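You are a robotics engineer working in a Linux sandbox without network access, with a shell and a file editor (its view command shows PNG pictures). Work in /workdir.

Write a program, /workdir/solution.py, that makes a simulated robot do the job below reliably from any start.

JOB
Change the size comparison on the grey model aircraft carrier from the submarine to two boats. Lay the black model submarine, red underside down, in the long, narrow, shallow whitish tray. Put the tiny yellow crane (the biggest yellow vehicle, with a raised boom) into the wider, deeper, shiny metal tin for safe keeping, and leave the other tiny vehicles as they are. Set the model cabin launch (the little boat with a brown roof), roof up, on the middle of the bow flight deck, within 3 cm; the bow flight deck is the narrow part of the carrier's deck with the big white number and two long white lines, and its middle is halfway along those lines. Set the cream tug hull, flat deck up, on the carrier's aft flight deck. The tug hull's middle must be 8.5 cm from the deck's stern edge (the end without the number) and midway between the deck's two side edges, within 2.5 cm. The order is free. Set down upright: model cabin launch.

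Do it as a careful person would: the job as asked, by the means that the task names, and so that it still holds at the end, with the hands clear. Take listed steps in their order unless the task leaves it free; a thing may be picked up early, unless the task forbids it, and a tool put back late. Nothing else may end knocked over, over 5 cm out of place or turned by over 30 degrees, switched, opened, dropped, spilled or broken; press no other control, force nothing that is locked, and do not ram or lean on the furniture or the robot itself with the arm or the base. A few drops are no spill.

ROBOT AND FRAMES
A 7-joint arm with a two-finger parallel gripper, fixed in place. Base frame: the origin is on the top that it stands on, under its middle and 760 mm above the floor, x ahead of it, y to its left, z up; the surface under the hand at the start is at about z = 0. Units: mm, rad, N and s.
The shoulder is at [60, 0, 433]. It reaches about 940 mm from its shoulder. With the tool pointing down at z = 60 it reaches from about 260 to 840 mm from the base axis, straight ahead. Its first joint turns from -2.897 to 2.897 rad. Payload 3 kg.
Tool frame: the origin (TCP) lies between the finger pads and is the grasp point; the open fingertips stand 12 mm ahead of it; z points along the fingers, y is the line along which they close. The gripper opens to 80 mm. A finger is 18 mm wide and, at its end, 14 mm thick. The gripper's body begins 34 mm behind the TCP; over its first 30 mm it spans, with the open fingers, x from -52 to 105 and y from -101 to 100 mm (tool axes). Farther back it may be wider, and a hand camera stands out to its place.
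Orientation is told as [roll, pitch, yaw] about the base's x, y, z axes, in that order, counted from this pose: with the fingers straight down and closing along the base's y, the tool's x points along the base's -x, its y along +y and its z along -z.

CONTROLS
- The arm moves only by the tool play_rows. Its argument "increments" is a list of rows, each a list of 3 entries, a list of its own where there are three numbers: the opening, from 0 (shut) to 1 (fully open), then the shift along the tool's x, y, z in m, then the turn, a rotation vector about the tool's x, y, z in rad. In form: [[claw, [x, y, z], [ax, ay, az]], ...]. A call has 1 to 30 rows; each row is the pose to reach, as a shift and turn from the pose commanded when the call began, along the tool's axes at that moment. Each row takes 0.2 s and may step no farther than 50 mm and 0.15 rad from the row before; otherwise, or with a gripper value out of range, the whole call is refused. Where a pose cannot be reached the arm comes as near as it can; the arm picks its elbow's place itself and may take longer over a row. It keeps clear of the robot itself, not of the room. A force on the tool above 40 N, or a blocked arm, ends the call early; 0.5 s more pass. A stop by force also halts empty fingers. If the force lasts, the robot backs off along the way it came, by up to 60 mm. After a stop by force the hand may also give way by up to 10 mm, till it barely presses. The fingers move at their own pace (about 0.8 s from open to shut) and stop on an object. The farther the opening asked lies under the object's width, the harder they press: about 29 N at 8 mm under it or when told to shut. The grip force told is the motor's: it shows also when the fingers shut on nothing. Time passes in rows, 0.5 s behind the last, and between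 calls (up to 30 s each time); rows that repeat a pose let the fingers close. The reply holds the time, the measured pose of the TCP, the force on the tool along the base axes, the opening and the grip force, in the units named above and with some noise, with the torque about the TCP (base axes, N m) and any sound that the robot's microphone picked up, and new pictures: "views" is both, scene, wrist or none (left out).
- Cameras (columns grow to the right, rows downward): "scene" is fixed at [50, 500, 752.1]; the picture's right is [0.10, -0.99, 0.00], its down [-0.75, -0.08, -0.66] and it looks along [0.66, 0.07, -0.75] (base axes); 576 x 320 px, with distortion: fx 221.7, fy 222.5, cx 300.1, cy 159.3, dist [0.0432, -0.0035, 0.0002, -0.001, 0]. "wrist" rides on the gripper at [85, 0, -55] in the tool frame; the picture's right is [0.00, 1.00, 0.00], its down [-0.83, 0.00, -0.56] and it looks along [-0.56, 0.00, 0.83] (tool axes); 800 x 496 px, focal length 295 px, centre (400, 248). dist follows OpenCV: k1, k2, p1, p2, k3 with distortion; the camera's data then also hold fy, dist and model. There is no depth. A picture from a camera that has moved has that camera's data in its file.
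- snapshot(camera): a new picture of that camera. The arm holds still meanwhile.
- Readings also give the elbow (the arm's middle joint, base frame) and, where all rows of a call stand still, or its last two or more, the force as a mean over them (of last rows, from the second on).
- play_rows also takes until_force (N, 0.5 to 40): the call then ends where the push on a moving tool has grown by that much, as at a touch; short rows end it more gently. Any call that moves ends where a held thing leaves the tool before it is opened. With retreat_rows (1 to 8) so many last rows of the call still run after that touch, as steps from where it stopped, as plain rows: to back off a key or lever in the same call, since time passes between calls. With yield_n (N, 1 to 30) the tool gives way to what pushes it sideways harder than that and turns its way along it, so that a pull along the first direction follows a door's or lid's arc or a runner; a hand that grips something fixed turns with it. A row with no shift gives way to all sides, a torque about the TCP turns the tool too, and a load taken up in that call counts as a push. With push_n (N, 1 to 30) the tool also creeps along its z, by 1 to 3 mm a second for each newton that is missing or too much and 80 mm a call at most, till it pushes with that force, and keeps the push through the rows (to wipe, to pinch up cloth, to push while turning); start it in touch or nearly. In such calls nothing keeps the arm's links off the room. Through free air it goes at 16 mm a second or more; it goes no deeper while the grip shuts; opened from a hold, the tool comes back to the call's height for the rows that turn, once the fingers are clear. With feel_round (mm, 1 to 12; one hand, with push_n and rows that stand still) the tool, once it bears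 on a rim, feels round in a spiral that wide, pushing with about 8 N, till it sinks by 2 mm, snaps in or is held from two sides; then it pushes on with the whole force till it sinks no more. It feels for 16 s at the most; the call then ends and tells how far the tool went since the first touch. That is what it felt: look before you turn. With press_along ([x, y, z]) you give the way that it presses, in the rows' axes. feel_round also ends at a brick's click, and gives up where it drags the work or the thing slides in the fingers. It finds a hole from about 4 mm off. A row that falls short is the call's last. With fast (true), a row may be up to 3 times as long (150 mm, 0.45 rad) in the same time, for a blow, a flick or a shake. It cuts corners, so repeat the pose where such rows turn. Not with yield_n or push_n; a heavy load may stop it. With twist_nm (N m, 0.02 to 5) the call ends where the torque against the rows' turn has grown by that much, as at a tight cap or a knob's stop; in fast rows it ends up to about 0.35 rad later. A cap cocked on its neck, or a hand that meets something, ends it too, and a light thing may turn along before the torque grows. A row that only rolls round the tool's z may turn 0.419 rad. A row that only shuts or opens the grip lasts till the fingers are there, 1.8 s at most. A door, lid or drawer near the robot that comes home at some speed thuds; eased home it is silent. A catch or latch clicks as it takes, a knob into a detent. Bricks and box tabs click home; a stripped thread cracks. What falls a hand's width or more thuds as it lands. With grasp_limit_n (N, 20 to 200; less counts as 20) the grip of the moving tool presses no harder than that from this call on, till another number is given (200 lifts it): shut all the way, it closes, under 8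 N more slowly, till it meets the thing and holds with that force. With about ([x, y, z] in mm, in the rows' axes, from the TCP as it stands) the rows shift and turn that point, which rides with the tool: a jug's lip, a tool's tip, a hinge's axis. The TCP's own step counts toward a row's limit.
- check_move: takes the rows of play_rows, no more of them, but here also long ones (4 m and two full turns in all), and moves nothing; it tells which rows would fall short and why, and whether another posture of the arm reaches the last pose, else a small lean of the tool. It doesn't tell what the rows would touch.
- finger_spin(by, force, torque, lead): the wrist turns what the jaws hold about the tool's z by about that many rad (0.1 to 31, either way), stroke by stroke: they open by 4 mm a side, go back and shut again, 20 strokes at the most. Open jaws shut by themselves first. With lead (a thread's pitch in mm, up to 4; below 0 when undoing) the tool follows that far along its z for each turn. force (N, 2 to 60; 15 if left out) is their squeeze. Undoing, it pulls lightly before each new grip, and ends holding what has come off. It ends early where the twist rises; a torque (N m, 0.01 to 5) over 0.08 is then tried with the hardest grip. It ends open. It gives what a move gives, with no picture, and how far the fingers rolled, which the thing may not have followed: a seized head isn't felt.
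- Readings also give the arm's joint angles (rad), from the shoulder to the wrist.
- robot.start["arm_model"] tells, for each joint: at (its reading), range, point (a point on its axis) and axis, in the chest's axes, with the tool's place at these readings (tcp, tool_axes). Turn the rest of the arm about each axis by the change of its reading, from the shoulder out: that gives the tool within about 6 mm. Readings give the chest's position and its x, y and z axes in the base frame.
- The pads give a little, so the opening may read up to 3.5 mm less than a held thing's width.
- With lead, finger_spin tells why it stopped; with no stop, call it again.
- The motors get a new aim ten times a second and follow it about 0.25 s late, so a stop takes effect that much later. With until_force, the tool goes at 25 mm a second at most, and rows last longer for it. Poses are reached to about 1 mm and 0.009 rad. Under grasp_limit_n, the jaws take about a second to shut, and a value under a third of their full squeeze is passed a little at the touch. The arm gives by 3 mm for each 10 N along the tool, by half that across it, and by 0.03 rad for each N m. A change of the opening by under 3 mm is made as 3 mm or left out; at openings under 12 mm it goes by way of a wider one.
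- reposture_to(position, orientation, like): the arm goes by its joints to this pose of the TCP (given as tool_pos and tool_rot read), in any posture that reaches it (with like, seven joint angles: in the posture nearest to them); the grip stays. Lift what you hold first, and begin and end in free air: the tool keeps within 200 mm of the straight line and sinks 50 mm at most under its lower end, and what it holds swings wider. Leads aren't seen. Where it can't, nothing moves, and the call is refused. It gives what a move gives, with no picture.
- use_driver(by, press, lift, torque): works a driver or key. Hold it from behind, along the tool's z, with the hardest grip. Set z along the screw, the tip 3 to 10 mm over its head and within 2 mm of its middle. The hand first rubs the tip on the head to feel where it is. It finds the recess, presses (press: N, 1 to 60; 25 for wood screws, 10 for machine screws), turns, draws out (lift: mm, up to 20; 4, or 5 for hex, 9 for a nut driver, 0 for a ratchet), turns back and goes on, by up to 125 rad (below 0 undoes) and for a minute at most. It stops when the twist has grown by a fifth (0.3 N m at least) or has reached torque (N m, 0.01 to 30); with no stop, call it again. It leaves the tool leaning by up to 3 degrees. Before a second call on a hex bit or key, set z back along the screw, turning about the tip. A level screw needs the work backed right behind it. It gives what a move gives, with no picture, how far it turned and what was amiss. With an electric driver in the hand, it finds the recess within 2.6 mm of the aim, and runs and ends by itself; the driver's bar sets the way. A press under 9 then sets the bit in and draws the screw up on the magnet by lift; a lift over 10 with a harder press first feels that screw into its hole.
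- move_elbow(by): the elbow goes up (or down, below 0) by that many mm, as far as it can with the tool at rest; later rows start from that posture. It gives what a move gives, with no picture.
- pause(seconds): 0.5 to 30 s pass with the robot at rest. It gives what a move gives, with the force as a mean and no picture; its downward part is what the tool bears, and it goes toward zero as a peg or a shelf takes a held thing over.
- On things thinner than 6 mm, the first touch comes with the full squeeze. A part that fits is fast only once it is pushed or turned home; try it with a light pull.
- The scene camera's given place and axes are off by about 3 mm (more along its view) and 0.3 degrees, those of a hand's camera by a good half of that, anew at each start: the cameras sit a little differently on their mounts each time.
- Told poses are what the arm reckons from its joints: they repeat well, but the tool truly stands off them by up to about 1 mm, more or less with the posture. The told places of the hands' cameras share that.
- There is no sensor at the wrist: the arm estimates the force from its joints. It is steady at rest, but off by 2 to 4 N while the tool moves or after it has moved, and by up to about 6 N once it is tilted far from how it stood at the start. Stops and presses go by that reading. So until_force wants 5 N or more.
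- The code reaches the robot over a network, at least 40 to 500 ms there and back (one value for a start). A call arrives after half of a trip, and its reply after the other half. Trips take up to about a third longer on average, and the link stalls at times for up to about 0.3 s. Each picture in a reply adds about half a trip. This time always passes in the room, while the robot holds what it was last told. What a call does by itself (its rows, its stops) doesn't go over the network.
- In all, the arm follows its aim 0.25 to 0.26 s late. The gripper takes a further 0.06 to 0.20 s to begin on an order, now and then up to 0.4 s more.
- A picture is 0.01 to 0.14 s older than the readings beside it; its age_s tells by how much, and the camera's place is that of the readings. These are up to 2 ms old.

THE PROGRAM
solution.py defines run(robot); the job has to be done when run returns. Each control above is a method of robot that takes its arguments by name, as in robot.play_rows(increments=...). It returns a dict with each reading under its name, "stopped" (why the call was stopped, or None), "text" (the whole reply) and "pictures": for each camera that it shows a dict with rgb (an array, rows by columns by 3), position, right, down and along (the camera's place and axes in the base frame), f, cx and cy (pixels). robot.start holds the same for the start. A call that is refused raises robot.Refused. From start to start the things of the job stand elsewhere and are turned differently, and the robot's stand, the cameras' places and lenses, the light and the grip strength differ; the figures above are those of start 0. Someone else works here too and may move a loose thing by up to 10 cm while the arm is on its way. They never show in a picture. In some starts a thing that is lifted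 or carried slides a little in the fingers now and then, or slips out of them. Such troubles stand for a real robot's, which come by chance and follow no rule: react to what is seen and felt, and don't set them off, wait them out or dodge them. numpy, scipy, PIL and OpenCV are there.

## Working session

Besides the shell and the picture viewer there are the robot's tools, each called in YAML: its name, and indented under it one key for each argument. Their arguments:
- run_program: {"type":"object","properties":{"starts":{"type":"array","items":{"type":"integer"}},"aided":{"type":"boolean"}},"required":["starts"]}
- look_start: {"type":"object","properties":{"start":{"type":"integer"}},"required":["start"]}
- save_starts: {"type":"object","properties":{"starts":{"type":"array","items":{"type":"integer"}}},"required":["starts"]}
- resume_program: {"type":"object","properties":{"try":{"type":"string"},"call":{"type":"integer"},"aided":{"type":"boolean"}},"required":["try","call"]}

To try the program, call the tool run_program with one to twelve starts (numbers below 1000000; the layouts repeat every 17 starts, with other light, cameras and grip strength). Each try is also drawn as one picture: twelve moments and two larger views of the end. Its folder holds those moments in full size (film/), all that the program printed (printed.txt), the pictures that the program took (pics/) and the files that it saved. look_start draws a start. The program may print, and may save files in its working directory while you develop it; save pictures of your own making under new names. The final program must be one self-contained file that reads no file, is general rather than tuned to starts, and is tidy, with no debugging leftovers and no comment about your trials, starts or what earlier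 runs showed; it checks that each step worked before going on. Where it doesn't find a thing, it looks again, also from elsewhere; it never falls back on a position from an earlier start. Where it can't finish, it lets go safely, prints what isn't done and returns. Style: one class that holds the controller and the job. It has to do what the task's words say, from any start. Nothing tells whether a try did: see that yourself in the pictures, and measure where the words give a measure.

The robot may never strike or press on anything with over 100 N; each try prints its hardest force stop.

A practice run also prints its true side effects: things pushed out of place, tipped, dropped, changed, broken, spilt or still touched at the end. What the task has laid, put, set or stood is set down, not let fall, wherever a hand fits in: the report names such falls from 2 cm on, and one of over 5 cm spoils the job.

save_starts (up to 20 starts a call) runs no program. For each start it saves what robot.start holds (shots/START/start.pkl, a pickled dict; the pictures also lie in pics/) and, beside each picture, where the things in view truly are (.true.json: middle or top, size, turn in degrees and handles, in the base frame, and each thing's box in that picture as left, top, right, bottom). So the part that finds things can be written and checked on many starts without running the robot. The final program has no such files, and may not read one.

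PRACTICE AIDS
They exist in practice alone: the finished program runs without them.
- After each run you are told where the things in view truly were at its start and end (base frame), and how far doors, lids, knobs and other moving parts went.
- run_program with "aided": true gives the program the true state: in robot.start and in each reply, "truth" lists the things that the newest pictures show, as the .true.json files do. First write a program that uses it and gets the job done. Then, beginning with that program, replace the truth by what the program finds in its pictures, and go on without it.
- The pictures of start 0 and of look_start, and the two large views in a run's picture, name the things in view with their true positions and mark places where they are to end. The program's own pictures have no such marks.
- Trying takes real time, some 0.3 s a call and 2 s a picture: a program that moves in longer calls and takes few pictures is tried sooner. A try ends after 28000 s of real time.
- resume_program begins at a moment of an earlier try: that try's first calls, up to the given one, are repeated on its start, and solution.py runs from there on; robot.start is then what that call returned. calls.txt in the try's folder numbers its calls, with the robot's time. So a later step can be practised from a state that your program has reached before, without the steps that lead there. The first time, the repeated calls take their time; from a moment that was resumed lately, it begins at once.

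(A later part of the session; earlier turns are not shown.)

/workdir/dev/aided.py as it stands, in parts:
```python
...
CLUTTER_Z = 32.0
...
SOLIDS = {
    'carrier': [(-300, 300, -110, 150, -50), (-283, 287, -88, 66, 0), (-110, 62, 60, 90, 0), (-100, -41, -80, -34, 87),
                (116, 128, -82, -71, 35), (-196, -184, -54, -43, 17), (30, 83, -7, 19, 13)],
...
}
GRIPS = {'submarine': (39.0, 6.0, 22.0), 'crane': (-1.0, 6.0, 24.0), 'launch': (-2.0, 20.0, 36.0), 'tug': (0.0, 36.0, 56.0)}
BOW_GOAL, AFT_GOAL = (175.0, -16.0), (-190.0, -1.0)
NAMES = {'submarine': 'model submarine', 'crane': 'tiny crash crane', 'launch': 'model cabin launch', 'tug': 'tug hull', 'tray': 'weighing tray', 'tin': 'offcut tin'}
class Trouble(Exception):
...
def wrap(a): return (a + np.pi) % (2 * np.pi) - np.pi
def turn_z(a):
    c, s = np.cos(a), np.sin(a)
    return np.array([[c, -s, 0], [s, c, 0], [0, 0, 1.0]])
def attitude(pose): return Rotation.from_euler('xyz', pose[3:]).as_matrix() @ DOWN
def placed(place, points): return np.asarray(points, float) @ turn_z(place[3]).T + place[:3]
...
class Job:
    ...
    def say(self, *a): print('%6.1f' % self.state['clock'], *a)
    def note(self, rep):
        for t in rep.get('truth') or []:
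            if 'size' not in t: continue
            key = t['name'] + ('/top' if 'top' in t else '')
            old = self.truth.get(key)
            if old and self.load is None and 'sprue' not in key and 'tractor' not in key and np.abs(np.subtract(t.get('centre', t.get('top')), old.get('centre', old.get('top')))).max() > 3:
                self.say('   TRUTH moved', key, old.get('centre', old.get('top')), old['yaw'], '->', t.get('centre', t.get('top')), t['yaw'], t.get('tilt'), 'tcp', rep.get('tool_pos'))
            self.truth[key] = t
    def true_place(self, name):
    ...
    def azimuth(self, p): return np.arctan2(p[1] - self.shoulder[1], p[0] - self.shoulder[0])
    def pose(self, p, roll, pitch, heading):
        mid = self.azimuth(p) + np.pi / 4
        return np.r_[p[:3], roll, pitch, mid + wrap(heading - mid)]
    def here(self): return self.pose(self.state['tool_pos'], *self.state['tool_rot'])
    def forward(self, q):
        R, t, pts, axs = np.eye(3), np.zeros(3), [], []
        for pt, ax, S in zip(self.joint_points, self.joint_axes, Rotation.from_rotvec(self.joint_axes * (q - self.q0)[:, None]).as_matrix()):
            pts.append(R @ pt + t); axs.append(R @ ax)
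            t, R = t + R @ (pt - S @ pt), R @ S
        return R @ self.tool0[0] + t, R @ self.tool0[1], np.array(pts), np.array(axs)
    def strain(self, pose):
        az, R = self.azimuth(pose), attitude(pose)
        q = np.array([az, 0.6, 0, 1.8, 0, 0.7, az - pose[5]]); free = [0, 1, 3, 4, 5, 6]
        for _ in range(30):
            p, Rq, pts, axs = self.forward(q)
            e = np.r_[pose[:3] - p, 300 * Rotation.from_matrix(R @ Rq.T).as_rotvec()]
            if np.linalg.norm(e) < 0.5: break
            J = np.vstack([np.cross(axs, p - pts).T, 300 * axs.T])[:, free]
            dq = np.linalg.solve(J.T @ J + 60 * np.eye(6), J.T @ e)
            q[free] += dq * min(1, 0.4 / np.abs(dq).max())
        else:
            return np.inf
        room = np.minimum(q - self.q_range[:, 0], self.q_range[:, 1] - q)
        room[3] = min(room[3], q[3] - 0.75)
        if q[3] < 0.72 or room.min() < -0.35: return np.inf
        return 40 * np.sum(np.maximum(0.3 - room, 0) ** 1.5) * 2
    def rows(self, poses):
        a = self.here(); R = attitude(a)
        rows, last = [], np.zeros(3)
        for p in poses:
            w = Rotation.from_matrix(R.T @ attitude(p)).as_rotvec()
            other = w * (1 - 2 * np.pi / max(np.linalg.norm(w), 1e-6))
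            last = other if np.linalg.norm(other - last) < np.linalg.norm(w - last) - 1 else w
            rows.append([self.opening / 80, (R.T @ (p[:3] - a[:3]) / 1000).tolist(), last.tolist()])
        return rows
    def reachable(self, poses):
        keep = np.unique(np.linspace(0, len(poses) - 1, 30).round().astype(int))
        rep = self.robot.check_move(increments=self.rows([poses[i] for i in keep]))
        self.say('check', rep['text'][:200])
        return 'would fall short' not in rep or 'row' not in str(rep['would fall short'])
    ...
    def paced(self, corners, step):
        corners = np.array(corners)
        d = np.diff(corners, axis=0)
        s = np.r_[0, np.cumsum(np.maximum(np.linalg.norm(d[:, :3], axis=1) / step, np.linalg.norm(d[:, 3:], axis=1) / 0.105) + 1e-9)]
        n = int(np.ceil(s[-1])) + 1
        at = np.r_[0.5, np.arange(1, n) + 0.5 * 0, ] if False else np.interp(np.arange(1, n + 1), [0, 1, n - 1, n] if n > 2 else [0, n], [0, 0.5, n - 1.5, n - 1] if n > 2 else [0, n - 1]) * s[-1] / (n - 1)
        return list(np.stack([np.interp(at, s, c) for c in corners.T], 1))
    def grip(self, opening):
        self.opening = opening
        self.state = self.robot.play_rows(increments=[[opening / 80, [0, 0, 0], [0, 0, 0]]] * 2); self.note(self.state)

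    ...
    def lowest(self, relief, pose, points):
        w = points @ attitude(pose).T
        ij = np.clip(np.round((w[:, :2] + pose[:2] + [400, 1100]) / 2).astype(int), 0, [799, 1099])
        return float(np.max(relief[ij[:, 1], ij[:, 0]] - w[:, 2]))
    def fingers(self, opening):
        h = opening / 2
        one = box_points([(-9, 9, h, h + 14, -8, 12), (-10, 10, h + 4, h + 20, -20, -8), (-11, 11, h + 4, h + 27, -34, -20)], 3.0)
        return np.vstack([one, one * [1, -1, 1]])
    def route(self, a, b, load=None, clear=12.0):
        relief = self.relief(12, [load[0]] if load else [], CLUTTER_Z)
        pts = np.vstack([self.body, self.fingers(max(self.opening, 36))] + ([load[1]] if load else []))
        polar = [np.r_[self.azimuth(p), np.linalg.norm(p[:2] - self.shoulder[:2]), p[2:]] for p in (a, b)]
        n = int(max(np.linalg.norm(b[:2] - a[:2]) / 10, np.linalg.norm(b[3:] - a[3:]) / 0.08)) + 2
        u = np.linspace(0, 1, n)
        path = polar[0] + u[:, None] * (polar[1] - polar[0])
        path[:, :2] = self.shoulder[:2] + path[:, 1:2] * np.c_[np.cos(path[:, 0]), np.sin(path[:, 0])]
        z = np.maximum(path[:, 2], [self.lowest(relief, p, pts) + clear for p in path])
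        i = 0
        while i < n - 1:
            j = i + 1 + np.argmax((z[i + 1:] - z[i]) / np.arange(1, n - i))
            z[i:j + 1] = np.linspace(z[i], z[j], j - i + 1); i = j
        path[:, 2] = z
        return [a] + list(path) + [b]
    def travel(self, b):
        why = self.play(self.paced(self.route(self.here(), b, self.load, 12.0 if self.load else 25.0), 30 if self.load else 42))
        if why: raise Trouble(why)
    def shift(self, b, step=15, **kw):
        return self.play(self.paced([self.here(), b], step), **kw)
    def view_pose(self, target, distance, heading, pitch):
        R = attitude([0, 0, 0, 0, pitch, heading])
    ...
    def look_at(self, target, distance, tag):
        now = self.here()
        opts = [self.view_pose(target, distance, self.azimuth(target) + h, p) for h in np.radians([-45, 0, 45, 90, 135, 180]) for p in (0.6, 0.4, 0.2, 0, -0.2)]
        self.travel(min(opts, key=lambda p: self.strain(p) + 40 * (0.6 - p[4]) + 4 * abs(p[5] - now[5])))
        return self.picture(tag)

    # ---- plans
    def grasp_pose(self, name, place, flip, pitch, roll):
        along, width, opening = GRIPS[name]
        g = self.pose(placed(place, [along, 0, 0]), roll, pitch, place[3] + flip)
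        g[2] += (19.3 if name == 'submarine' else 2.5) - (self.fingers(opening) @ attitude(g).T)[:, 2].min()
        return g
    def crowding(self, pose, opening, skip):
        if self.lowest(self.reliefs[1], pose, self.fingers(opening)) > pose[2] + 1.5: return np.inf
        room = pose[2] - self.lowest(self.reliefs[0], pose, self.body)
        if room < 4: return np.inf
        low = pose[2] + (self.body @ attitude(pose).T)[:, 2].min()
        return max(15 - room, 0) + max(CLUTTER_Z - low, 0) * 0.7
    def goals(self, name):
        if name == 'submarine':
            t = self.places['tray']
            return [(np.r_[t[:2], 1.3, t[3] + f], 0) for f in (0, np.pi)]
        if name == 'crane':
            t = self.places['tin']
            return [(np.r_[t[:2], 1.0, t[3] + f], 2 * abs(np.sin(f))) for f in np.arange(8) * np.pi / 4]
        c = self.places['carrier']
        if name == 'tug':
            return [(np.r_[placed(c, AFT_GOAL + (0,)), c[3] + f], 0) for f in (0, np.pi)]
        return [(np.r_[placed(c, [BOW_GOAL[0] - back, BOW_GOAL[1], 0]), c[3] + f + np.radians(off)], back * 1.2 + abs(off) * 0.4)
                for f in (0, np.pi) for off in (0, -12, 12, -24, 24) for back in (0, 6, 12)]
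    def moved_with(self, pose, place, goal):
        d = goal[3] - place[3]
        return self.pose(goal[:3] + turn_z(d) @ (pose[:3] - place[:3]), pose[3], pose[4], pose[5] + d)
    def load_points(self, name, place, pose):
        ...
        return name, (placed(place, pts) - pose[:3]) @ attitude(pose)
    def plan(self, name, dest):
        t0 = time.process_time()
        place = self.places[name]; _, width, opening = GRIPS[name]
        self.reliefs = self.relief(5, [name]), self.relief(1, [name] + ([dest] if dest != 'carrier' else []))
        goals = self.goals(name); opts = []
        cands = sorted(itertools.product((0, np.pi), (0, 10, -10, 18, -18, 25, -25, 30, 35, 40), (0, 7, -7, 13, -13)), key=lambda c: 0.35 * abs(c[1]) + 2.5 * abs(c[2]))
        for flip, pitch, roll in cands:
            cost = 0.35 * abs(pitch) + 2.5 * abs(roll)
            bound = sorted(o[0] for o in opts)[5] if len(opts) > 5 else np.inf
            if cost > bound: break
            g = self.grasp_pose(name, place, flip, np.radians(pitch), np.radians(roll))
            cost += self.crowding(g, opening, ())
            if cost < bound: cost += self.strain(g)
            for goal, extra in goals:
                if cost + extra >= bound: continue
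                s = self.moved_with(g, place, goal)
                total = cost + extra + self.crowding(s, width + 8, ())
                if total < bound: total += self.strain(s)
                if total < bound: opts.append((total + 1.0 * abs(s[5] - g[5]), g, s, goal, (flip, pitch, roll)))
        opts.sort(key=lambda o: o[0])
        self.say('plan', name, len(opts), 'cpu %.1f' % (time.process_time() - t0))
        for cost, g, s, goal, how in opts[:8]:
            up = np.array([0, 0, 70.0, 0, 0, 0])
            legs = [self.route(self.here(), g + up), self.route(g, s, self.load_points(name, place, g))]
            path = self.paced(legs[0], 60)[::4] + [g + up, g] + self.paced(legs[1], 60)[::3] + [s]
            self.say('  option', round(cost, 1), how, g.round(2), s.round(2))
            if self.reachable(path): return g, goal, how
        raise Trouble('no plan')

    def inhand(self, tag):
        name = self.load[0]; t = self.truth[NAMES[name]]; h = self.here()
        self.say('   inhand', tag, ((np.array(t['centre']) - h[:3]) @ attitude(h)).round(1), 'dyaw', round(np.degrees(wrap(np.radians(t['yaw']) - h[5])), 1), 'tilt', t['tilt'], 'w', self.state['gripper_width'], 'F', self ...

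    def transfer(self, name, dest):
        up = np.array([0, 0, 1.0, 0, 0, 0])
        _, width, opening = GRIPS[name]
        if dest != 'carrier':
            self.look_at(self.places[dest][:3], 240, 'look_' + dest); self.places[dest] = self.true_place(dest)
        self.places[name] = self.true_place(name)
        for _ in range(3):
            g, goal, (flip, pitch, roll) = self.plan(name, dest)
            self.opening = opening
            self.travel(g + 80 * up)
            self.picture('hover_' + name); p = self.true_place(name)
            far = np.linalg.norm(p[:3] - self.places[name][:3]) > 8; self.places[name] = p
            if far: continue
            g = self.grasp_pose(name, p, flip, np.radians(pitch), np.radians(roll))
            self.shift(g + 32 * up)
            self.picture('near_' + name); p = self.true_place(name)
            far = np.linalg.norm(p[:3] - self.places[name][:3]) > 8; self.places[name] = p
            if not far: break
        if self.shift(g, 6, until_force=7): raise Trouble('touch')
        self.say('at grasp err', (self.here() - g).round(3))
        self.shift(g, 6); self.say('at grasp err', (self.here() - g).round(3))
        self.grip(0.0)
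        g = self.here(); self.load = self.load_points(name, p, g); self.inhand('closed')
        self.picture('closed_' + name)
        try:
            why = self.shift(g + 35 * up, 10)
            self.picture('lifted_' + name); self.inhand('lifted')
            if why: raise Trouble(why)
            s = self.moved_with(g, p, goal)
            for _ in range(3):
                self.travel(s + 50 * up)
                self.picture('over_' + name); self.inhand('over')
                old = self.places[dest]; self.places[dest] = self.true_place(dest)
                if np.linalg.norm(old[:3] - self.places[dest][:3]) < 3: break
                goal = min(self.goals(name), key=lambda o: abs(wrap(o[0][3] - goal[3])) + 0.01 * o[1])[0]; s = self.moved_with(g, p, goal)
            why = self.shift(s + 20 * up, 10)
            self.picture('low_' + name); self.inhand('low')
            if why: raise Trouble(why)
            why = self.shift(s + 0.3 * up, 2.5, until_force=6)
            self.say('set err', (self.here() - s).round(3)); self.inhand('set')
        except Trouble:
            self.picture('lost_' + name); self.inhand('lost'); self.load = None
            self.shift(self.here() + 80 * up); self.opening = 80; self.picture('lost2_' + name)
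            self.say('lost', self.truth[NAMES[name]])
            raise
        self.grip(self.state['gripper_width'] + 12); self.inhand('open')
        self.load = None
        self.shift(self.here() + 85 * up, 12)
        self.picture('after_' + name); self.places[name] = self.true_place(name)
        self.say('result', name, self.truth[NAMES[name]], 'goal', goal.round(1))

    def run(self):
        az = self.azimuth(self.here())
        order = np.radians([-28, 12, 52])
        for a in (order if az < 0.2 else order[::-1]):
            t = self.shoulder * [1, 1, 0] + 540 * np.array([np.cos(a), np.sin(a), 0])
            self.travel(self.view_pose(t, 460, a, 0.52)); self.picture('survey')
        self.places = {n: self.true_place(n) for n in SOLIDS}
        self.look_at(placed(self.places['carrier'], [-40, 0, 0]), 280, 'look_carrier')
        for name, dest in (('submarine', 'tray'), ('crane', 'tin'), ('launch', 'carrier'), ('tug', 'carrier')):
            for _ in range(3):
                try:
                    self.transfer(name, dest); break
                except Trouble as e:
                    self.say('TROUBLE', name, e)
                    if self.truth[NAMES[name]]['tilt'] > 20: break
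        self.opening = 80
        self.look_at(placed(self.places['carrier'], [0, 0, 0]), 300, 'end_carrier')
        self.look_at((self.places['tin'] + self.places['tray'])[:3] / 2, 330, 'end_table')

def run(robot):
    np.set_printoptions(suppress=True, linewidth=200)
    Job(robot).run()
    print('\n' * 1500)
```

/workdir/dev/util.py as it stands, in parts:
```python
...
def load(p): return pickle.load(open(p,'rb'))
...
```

```bash
cd /workdir/dev; python3 - <<'EOF'
s=open('aided.py').read()
a=s.index("GRIPS = {"); b=s.index("BOW_GOAL")
s=s[:a]+'''# along, turn (deg), tip height, width, opening, cost
GRIPS = {'submarine': [(6.0, 0, 4.5, 17.5, 34.0, 0), (-16.0, 0, 4.5, 17.5, 34.0, 6), (18.0, 0, 4.5, 17.5, 34.0, 6)],
         'crane': [(-1.0, 0, 2.5, 6.0, 24.0, 0)] + [(0.0, t, 2.5, 17.0, 32.0, c) for t, c in ((-20, 6), (20, 6), (90, 10), (-40, 14), (40, 14), (75, 16), (105, 16), (60, 22), (120, 22))],
         'launch': [(-2.0, 0, 2.5, 20.0, 36.0, 0), (-2.0, 0, 2.5, 20.0, 29.0, 8), (-4.5, 90, 14.0, 24.0, 34.0, 30)],
         'tug': [(0.0, 0, 2.5, 36.0, 54.0, 0), (-14.0, 0, 2.5, 36.0, 54.0, 6), (12.0, 0, 2.5, 36.0, 54.0, 6)]}
'''+s[b:]
a=s.index("    def strain("); b=s.index("    def rows(")
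s=s[:a]+'''    def posture(self, pose, swivel=0.0):
        az, R = self.azimuth(pose), attitude(pose)
        q = np.array([az - 0.6 * swivel, 0.6, swivel, 1.8, 0, 0.7, az - pose[5]]); free = [0, 1, 3, 4, 5, 6]
        for _ in range(25):
            p, Rq, pts, axs = self.forward(q)
            e = np.r_[pose[:3] - p, 300 * Rotation.from_matrix(R @ Rq.T).as_rotvec()]
            if np.linalg.norm(e) < 1: return q
            J = np.vstack([np.cross(axs, p - pts).T, 300 * axs.T])[:, free]
            dq = np.linalg.solve(J.T @ J + 60 * np.eye(6), J.T @ e)
            q[free] += dq * min(1, 0.4 / np.abs(dq).max())
    def strain(self, pose):
        best = np.inf
        for swivel in (0.0, 0.7, -0.7):
            if best < 8: break
            q = self.posture(pose, swivel)
            if q is None:
                if np.linalg.norm(pose[:2] - self.shoulder[:2]) > 600: break
                continue
            room = np.minimum(q - self.q_range[:, 0], self.q_range[:, 1] - q)
            room[3] = min(room[3] + 0.15, q[3] - 0.72); room[4] = 1.5 - abs(q[4])
            if room.min() > 0: best = min(best, 150 * np.sum(np.maximum(0.3 - room, 0) ** 1.5) + 6 * abs(swivel))
        return best
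'''+s[b:]
a=s.index("    def route("); b=s.index("    def travel(")
s=s[:a]+'''    def sweep(self, corners):
        polar = np.array([np.r_[self.azimuth(p), np.linalg.norm(p[:2] - self.shoulder[:2]), p[2:]] for p in corners])
        d = np.diff(np.array(corners), axis=0)
        s = np.r_[0, np.cumsum(np.maximum(np.linalg.norm(d[:, :2], axis=1) / 10, np.linalg.norm(d[:, 3:], axis=1) / 0.06) + 1e-6)]
        at = np.linspace(0, s[-1], int(s[-1]) + 2)
        path = np.stack([np.interp(at, s, c) for c in polar.T], 1)
        path[:, :2] = self.shoulder[:2] + path[:, 1:2] * np.c_[np.cos(path[:, 0]), np.sin(path[:, 0])]
        return path
    def drawn_in(self, p, lean):
        r = p[:2] - self.shoulder[:2]; n = np.linalg.norm(r)
        return np.r_[self.shoulder[:2] + r * np.clip(n, 470, 600) / n, p[2], p[3:5] * lean, p[5]]
    def route(self, a, b, load=None):
        relief = self.relief(12, [load[0]] if load else [], CLUTTER_Z)
        pts = np.vstack([self.body, self.fingers(max(self.opening, 36))] + ([load[1]] if load else []))
        best = None
        for extra, corners in ((0, [a, b]), (4, [a, self.drawn_in(a, 1), self.drawn_in(b, 1), b]), (10, [a, self.drawn_in(a, 0), self.drawn_in(b, 0), b])):
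            path = self.sweep(corners); n = len(path)
            z = np.maximum(path[:, 2], [self.lowest(relief, p, pts) + (12 if load else 25) for p in path])
            i = 0
            while i < n - 1:
                j = i + 1 + np.argmax((z[i + 1:] - z[i]) / np.arange(1, n - i))
                z[i:j + 1] = np.linspace(z[i], z[j], j - i + 1); i = j
            path[:, 2] = z
            cost = extra + max([min(self.strain(p), 100) for p in path[3:-2:4]] + [0])
            if best is None or cost < best[0]: best = cost, path
            if cost < 10: break
        self.route_cost = best[0]
        return [a] + list(best[1]) + [b]
'''+s[b:]
s=s.replace("self.route(self.here(), b, self.load, 12.0 if self.load else 25.0)","self.route(self.here(), b, self.load)")
a=s.index("    def grasp_pose("); b=s.index("    def crowding(")
s=s[:a]+'''    def grasp_pose(self, place, grip, flip, pitch):
        along, turn, tip = grip[:3]
        g = self.pose(placed(place, [along, 0, 0]), 0, np.radians(pitch), place[3] + np.radians(turn) + flip)
        g[2] += tip + 12 * np.cos(g[4]) + 9 * abs(np.sin(g[4])) - (1.0 if pitch else 0)
        return g
'''+s[b:]
s=s.replace("np.r_[t[:2], 1.3, t[3] + f]","np.r_[t[:2], 4.0, t[3] + f]").replace("np.r_[t[:2], 1.0, t[3] + f]","np.r_[t[:2], 4.0, t[3] + f]")
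s=s.replace("    def goals(self, name):\n","""    def goals(self, name, dest):
        if dest == 'bench':
            relief = self.relief(75, [name]); p = self.places[name]
            spots = [p[:2] + [dx, dy] for dx in range(-200, 201, 40) for dy in range(-200, 201, 40)]
            spots = [s for s in spots if relief[int((s[1] + 1100) / 2), int((s[0] + 400) / 2)] == 0 and 380 < np.linalg.norm(s - self.shoulder[:2]) < 620]
            spots.sort(key=lambda s: np.linalg.norm(s - p[:2]))
            return [(np.r_[s, 0, self.azimuth(s) + f], 0.02 * np.linalg.norm(s - p[:2])) for s in spots[:3] for f in (0, np.pi)]
""")
a=s.index("    def plan("); b=s.index("    def inhand(")
s=s[:a]+'''    def plan(self, name, dest):
        t0 = time.process_time()
        place = self.places[name]
        self.reliefs = self.relief(5, [name]), self.relief(1, [name] + ([dest] if dest != 'carrier' else []))
        goals = self.goals(name, dest); opts = []
        cands = sorted(((grip[5] + 0.35 * abs(pitch), grip, flip, pitch) for grip in GRIPS[name] for flip in (0, np.pi) for pitch in (0, 10, -10, 18, -18, 25, -25, 30, 35, 40)))
        for cost, grip, flip, pitch in cands:
            bound = sorted(o[0] for o in opts)[7] if len(opts) > 7 else np.inf
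            if cost > bound: break
            g = self.grasp_pose(place, grip, flip, pitch)
            cost += self.crowding(g, grip[4], ())
            if cost < bound: cost += self.strain(g)
            if cost < bound: cost += 0.3 * self.strain(g + [0, 0, 80, 0, 0, 0])
            mine = []
            for goal, extra in goals:
                if cost + extra >= bound: continue
                s = self.moved_with(g, place, goal)
                total = cost + extra + self.crowding(s, grip[3] + 8, ())
                if total < bound: total += self.strain(s)
                if total < bound: mine.append((total + 1.0 * abs(s[5] - g[5]), g, s, goal, (grip, flip, pitch)))
            opts += sorted(mine, key=lambda o: o[0])[:2]
        opts.sort(key=lambda o: o[0])
        self.say('plan', name, dest, len(opts), 'cpu %.1f' % (time.process_time() - t0))
        for cost, g, s, goal, how in opts[:8]:
            up = np.array([0, 0, 80.0, 0, 0, 0])
            legs = [self.route(self.here(), g + up), self.route(g, s, self.load_points(name, place, g))]
            path = self.paced(legs[0], 60)[::4] + [g + up, g] + self.paced(legs[1], 60)[::3] + [s]
            self.say('  option', round(cost, 1), round(self.route_cost), how, g.round(2), s.round(2))
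            if self.reachable(path): return g, goal, how
        raise Trouble('no plan')

'''+s[b:]
s=s.replace("        _, width, opening = GRIPS[name]\n        if dest != 'carrier':","        if dest != 'carrier':")
s=s.replace("""            g, goal, (flip, pitch, roll) = self.plan(name, dest)
            self.opening = opening
""","""            try: g, goal, (grip, flip, pitch) = self.plan(name, dest)
            except Trouble:
                dest = 'bench'; g, goal, (grip, flip, pitch) = self.plan(name, dest)
            self.opening = grip[4]
""")
s=s.replace("g = self.grasp_pose(name, p, flip, np.radians(pitch), np.radians(roll))","g = self.grasp_pose(p, grip, flip, pitch)")
s=s.replace("""        self.say('at grasp err', (self.here() - g).round(3))
        self.shift(g, 6); self.say('at grasp err', (self.here() - g).round(3))
        self.grip(0.0)
""","""        self.shift(g, 6)
        self.grip(0.0, grasp_limit_n=24)
        if self.state['gripper_width'] < 2: raise Trouble('missed')
""")
s=s.replace("def grip(self, opening):","def grip(self, opening, **kw):").replace("[0, 0, 0], [0, 0, 0]]] * 2)","[0, 0, 0], [0, 0, 0]]] * 2, **kw)")
s=s.replace("                old = self.places[dest]; self","                if dest == 'bench': break\n                old = self.places[dest]; self").replace("min(self.goals(name), key","min(self.goals(name, dest), key")
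s=s.replace("""        self.grip(self.state['gripper_width'] + 12); self.inhand('open')
""","""        w = self.state['gripper_width']
        if name == 'submarine':
            self.grip(w + 2.2); self.inhand('eased'); self.shift(self.here() + 8 * up, 4); self.inhand('out')
        self.grip(w + 12); self.inhand('open')
""")
s=s.replace("'goal', goal.round(1))","'goal', goal.round(1))\n        if dest == 'bench': raise Trouble('staged')")
s=s.replace("""                    if self.truth[NAMES[name]]['tilt'] > 20: break""","""                    if self.truth[NAMES[name]]['tilt'] > 20 and name != 'crane': break
                    self.places[name] = self.true_place(name)""")
s=s.replace("""        now = self.here()
        opts =""","""        now = self.here()
        opts =""")
s=s.replace("""        if why: raise Trouble(why)
    def shift""","""        if why: raise Trouble(why)
        q = self.state['joint angles']
        if abs(q[4]) > 1.6 or abs(q[2]) > 1.3: self.say('ODD POSTURE', q)
    def shift""")
s=s.replace("self.say('check', rep['text'][:200])","self.say('check', rep['text'][:30], rep['text'][-130:] if 'short' in rep['text'] else '')")
s=s.replace("""    Job(robot).run()
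    print('\\n' * 1500)""","""    try: Job(robot).run()
    except Trouble as e: print('GAVE UP', e)
    print(' \\n' * 1500 + '.')""")
open('aided.py','w').write(s)
EOF
cat > plantest.py <<'EOF'
import sys, json, pickle, numpy as np
import aided as A
np.set_printoptions(suppress=True, linewidth=200)
class Mock:
    def __init__(s, n): s.start = pickle.load(open(f'/workdir/shots/{n}/start.pkl','rb'))
    def check_move(s, increments): return {'text':'ok'}
extra={6:[dict(name='model cabin launch',centre=[240,330,16],yaw=-90,size=1,foot_top_z=[0,31])]}
for n in range(17):
    r=Mock(n); j=A.Job(r)
    for c in ('scene','wrist'): j.note({'truth':json.load(open(f'/workdir/shots/{n}/pics/000_{c}.true.json'))['things']})
    j.note({'truth':extra.get(n)})
    j.places={k:j.true_place(k) for k in A.SOLIDS if k in ('carrier',) or A.NAMES[k] in j.truth or k=='tray'}
    out=[]; j.say=lambda *a: out.append(a)
    for name,dest in (('submarine','tray'),('crane','tin'),('launch','carrier'),('tug','carrier')):
        if name not in j.places: continue
        for d in (dest,'bench',dest):
            try:
                g,goal,how=j.plan(name,d); o=out[-2]
                if o[1]>8 or o[2]>15 or d=='bench': print(n,name,d,o[1],o[2],how[0][:2],round(how[1]),how[2],'goal',(A.turn_z(-j.places['carrier'][3])@(goal[:3]-j.places['carrier'][:3])).round()[:2],round(np.degrees(A.wrap(goal[3]-j.places['carrier'][3]))),out[-3][-1])
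                j.places[name]=goal
                if d==dest: break
            except A.Trouble: print(n,name,d,'NO PLAN')
EOF
python3 plantest.py
```

```text
0 launch carrier 37.1 0 (-2.0, 0) 3 30 goal [175. -16.] 0 cpu 3.7
1 launch carrier 38.9 11 (-4.5, 90) 3 -10 goal [175. -16.] 0 cpu 0.6
2 launch carrier 78.0 14 (-4.5, 90) 3 35 goal [175. -16.] -156 cpu 4.4
2 tug carrier 23.9 0 (-14.0, 0) 0 -18 goal [-190.   -1.] 0 cpu 0.3
3 launch carrier 76.3 4 (-4.5, 90) 3 35 goal [175. -16.] -156 cpu 5.1
3 tug carrier 9.4 0 (0.0, 0) 0 -10 goal [-190.   -1.] 0 cpu 0.2
4 launch carrier 42.3 5 (-2.0, 0) 3 25 goal [175. -16.] 0 cpu 3.4
5 submarine tray 13.2 0 (6.0, 0) 0 0 goal [-238.  364.] 9 cpu 0.5
5 launch carrier 39.4 0 (-4.5, 90) 0 18 goal [175. -16.] 0 cpu 1.7
6 launch carrier 68.6 0 (-4.5, 90) 0 35 goal [175. -16.] 24 cpu 4.2
7 launch carrier 50.2 0 (-4.5, 90) 0 25 goal [175. -16.] 0 cpu 0.8
8 launch carrier 59.3 25 (-4.5, 90) 3 30 goal [175. -16.] -156 cpu 4.0
8 tug carrier 11.5 0 (-14.0, 0) 0 -10 goal [-190.   -1.] 0 cpu 0.2
9 launch carrier 76.3 4 (-4.5, 90) 3 35 goal [175. -16.] -156 cpu 1.6
10 launch carrier 68.8 10 (-4.5, 90) 0 35 goal [175. -16.] 24 cpu 5.6
11 launch carrier 41.9 2 (-2.0, 0) 3 25 goal [175. -16.] 0 cpu 2.2
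11 tug carrier 17.9 0 (-14.0, 0) 0 -10 goal [-190.   -1.] 0 cpu 0.2
12 launch carrier 29.7 0 (-2.0, 0) 3 30 goal [175. -16.] 0 cpu 3.3
13 launch carrier 9.2 0 (-2.0, 0) 3 0 goal [175. -16.] -180 cpu 0.6
14 launch carrier 45.4 0 (-4.5, 90) 3 25 goal [175. -16.] -168 cpu 2.1
14 tug carrier NO PLAN
14 tug bench NO PLAN
14 tug carrier NO PLAN
15 launch carrier 44.3 0 (-4.5, 90) 0 30 goal [175. -16.] 0 cpu 2.8
16 launch carrier 68.4 0 (-4.5, 90) 0 35 goal [175. -16.] 24 cpu 3.5
16 tug carrier 29.3 0 (-14.0, 0) 0 -18 goal [-190.   -1.] 0 cpu 0.3
```

```bash
cd /workdir/dev; sed -i 's/\[(-300, 300, -110, 150, -50),/[(-275, 305, -125, 100, -52),/' aided.py; cat > pt2.py <<'EOF'
exec(open('plantest.py').read().split('for n in range(17)')[0])
n=2
r=Mock(n); j=A.Job(r)
for c in ('scene','wrist'): j.note({'truth':json.load(open(f'/workdir/shots/{n}/pics/000_{c}.true.json'))['things']})
j.places={k:j.true_place(k) for k in ('carrier','launch','tin','tray','tug')}
j.reliefs=j.relief(5,['launch']),j.relief(1,['launch'])
c=j.places['carrier']
for grip in (A.GRIPS['launch'][0],):
  for pitch in (25,30,35,40):
    for flip in (0,np.pi):
        g=j.grasp_pose(j.places['launch'],grip,flip,pitch); print('pitch',pitch,'flip',round(flip),'pick',round(j.crowding(g,36,()),1),round(j.strain(g),1))
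    for off in (0,-12,-24,-36,-48,-60):
        row=[]
        for back in (0,6,12):
            goal=np.r_[A.placed(c,[175-back,-16,0]),c[3]+np.radians(off)]
            g=j.grasp_pose(goal,grip,np.pi,pitch); q=j.posture(g)
            row.append((round(j.crowding(g,28,()),1),round(j.strain(g),1),None if q is None else q[3:].round(2).tolist()))
        print('   ',off,[tuple(float(x) for x in r[:2]) for r in row],row[-1][2])
EOF
python3 pt2.py
```

```text
pitch 25 flip 0 pick 0.7 4.3
pitch 25 flip 3 pick 0.7 0.0
    0 [(0.0, inf), (inf, inf), (inf, inf)] None
    -12 [(inf, inf), (inf, inf), (inf, inf)] [0.51, 0.35, 0.76, -3.94]
    -24 [(inf, inf), (9.3, inf), (6.8, inf)] [0.72, 0.27, 0.6, -3.69]
    -36 [(4.3, inf), (1.7, inf), (0.0, 17.9)] [0.78, 0.12, 0.53, -3.37]
    -48 [(0.0, inf), (0.0, inf), (0.0, 16.5)] [0.79, -0.06, 0.52, -3.02]
    -60 [(0.0, inf), (0.0, inf), (0.0, 21.4)] [0.75, -0.23, 0.57, -2.68]
pitch 30 flip 0 pick 4.6 5.3
pitch 30 flip 3 pick 4.6 0.0
    0 [(5.7, inf), (inf, inf), (inf, inf)] None
    -12 [(inf, inf), (inf, inf), (inf, inf)] [0.74, 0.51, 0.59, -4.09]
    -24 [(inf, inf), (8.7, 31.9), (5.7, 22.8)] [0.84, 0.4, 0.45, -3.82]
    -36 [(5.7, 19.5), (0.0, 14.0), (0.0, 10.4)] [0.9, 0.19, 0.37, -3.44]
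    -48 [(0.0, 17.2), (0.0, 10.7), (0.0, 5.9)] [0.9, -0.1, 0.35, -2.98]
    -60 [(0.0, 23.4), (0.0, 15.2), (0.0, 9.4)] [0.86, -0.35, 0.42, -2.57]
pitch 35 flip 0 pick 8.6 6.4
pitch 35 flip 3 pick 8.6 0.0
    0 [(inf, inf), (inf, inf), (inf, inf)] [0.6, 0.68, 0.72, -4.41]
    -12 [(inf, inf), (inf, inf), (inf, inf)] [0.82, 0.7, 0.51, -4.26]
    -24 [(inf, 29.8), (10.8, 21.6), (7.4, 15.5)] [0.9, 0.59, 0.35, -3.99]
    -36 [(3.9, 16.5), (0.5, 15.1), (0.0, 15.3)] [0.96, 0.31, 0.23, -3.55]
    -48 [(0.0, 8.5), (0.0, 4.4), (0.0, 1.6)] [0.97, -0.18, 0.21, -2.92]
    -60 [(0.0, 13.3), (0.0, 8.3), (0.0, 4.5)] [0.92, -0.53, 0.31, -2.41]
pitch 40 flip 0 pick 13.9 7.1
pitch 40 flip 3 pick 13.9 0.0
    0 [(inf, inf), (inf, inf), (inf, inf)] [0.69, 0.86, 0.67, -4.56]
    -12 [(inf, inf), (inf, inf), (inf, inf)] [0.85, 0.9, 0.46, -4.44]
    -24 [(inf, 24.8), (inf, 18.2), (9.4, 13.1)] [0.92, 0.83, 0.28, -4.21]
    -36 [(5.5, 26.2), (1.2, 20.6), (2.0, 16.0)] [0.98, 0.53, 0.13, -3.75]
    -48 [(1.2, 5.6), (1.2, 2.4), (1.2, 0.3)] [1.0, -0.34, 0.09, -2.77]
    -60 [(1.2, 11.1), (1.2, 7.0), (1.2, 3.9)] [0.93, -0.78, 0.23, -2.18]
```

```bash
cd /workdir/dev; sed -i 's/(-4.5, 90, 14.0, 24.0, 34.0, 30)/(-4.5, 90, 14.0, 24.0, 34.0, 15)/; s/for off in (0, -12, 12, -24, 24) for back in (0, 6, 12)/for off in (0, -15, 15, -30, 30, -45, 45) for back in (0, 8)/' aided.py; python3 plantest.py | grep -v "tug carrier [0-9]"; cp aided.py ../solution.py
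```

```text
0 launch carrier 29.3 0 (-4.5, 90) 0 30 goal [175. -16.] 0 cpu 3.2
1 launch carrier 23.9 11 (-4.5, 90) 3 -10 goal [175. -16.] 0 cpu 0.5
2 launch carrier 49.3 0 (-2.0, 0) 3 35 goal [175. -16.] -45 cpu 4.8
3 launch carrier 58.8 21 (-4.5, 90) 3 35 goal [175. -16.] -135 cpu 4.3
4 launch carrier 29.2 0 (-2.0, 0) 3 18 goal [175. -16.] -45 cpu 2.9
5 submarine tray 13.2 0 (6.0, 0) 0 0 goal [-238.  364.] 9 cpu 0.4
5 launch carrier 24.4 0 (-4.5, 90) 0 18 goal [175. -16.] 0 cpu 1.6
6 launch carrier 49.3 0 (-2.0, 0) 3 35 goal [175. -16.] -45 cpu 3.7
7 launch carrier 30.6 0 (-4.5, 90) 0 25 goal [175. -16.] 0 cpu 1.1
8 launch carrier 38.6 0 (-4.5, 90) 0 35 goal [175. -16.] 15 cpu 3.8
9 launch carrier 58.7 7 (-4.5, 90) 3 35 goal [175. -16.] -135 cpu 1.5
10 launch carrier 49.4 0 (-2.0, 0) 3 35 goal [175. -16.] -45 cpu 5.0
11 launch carrier 29.3 0 (-4.5, 90) 0 30 goal [175. -16.] 0 cpu 2.2
12 launch carrier 29.2 0 (-2.0, 0) 3 18 goal [175. -16.] -45 cpu 3.3
13 launch carrier 9.2 0 (-2.0, 0) 3 0 goal [175. -16.] -180 cpu 0.6
14 launch carrier 29.4 10 (-4.5, 90) 0 30 goal [175. -16.] 0 cpu 2.2
15 launch carrier 29.3 0 (-4.5, 90) 0 30 goal [175. -16.] 0 cpu 2.8
16 launch carrier 53.1 0 (-4.5, 90) 0 35 goal [175. -16.] 30 cpu 3.8
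```

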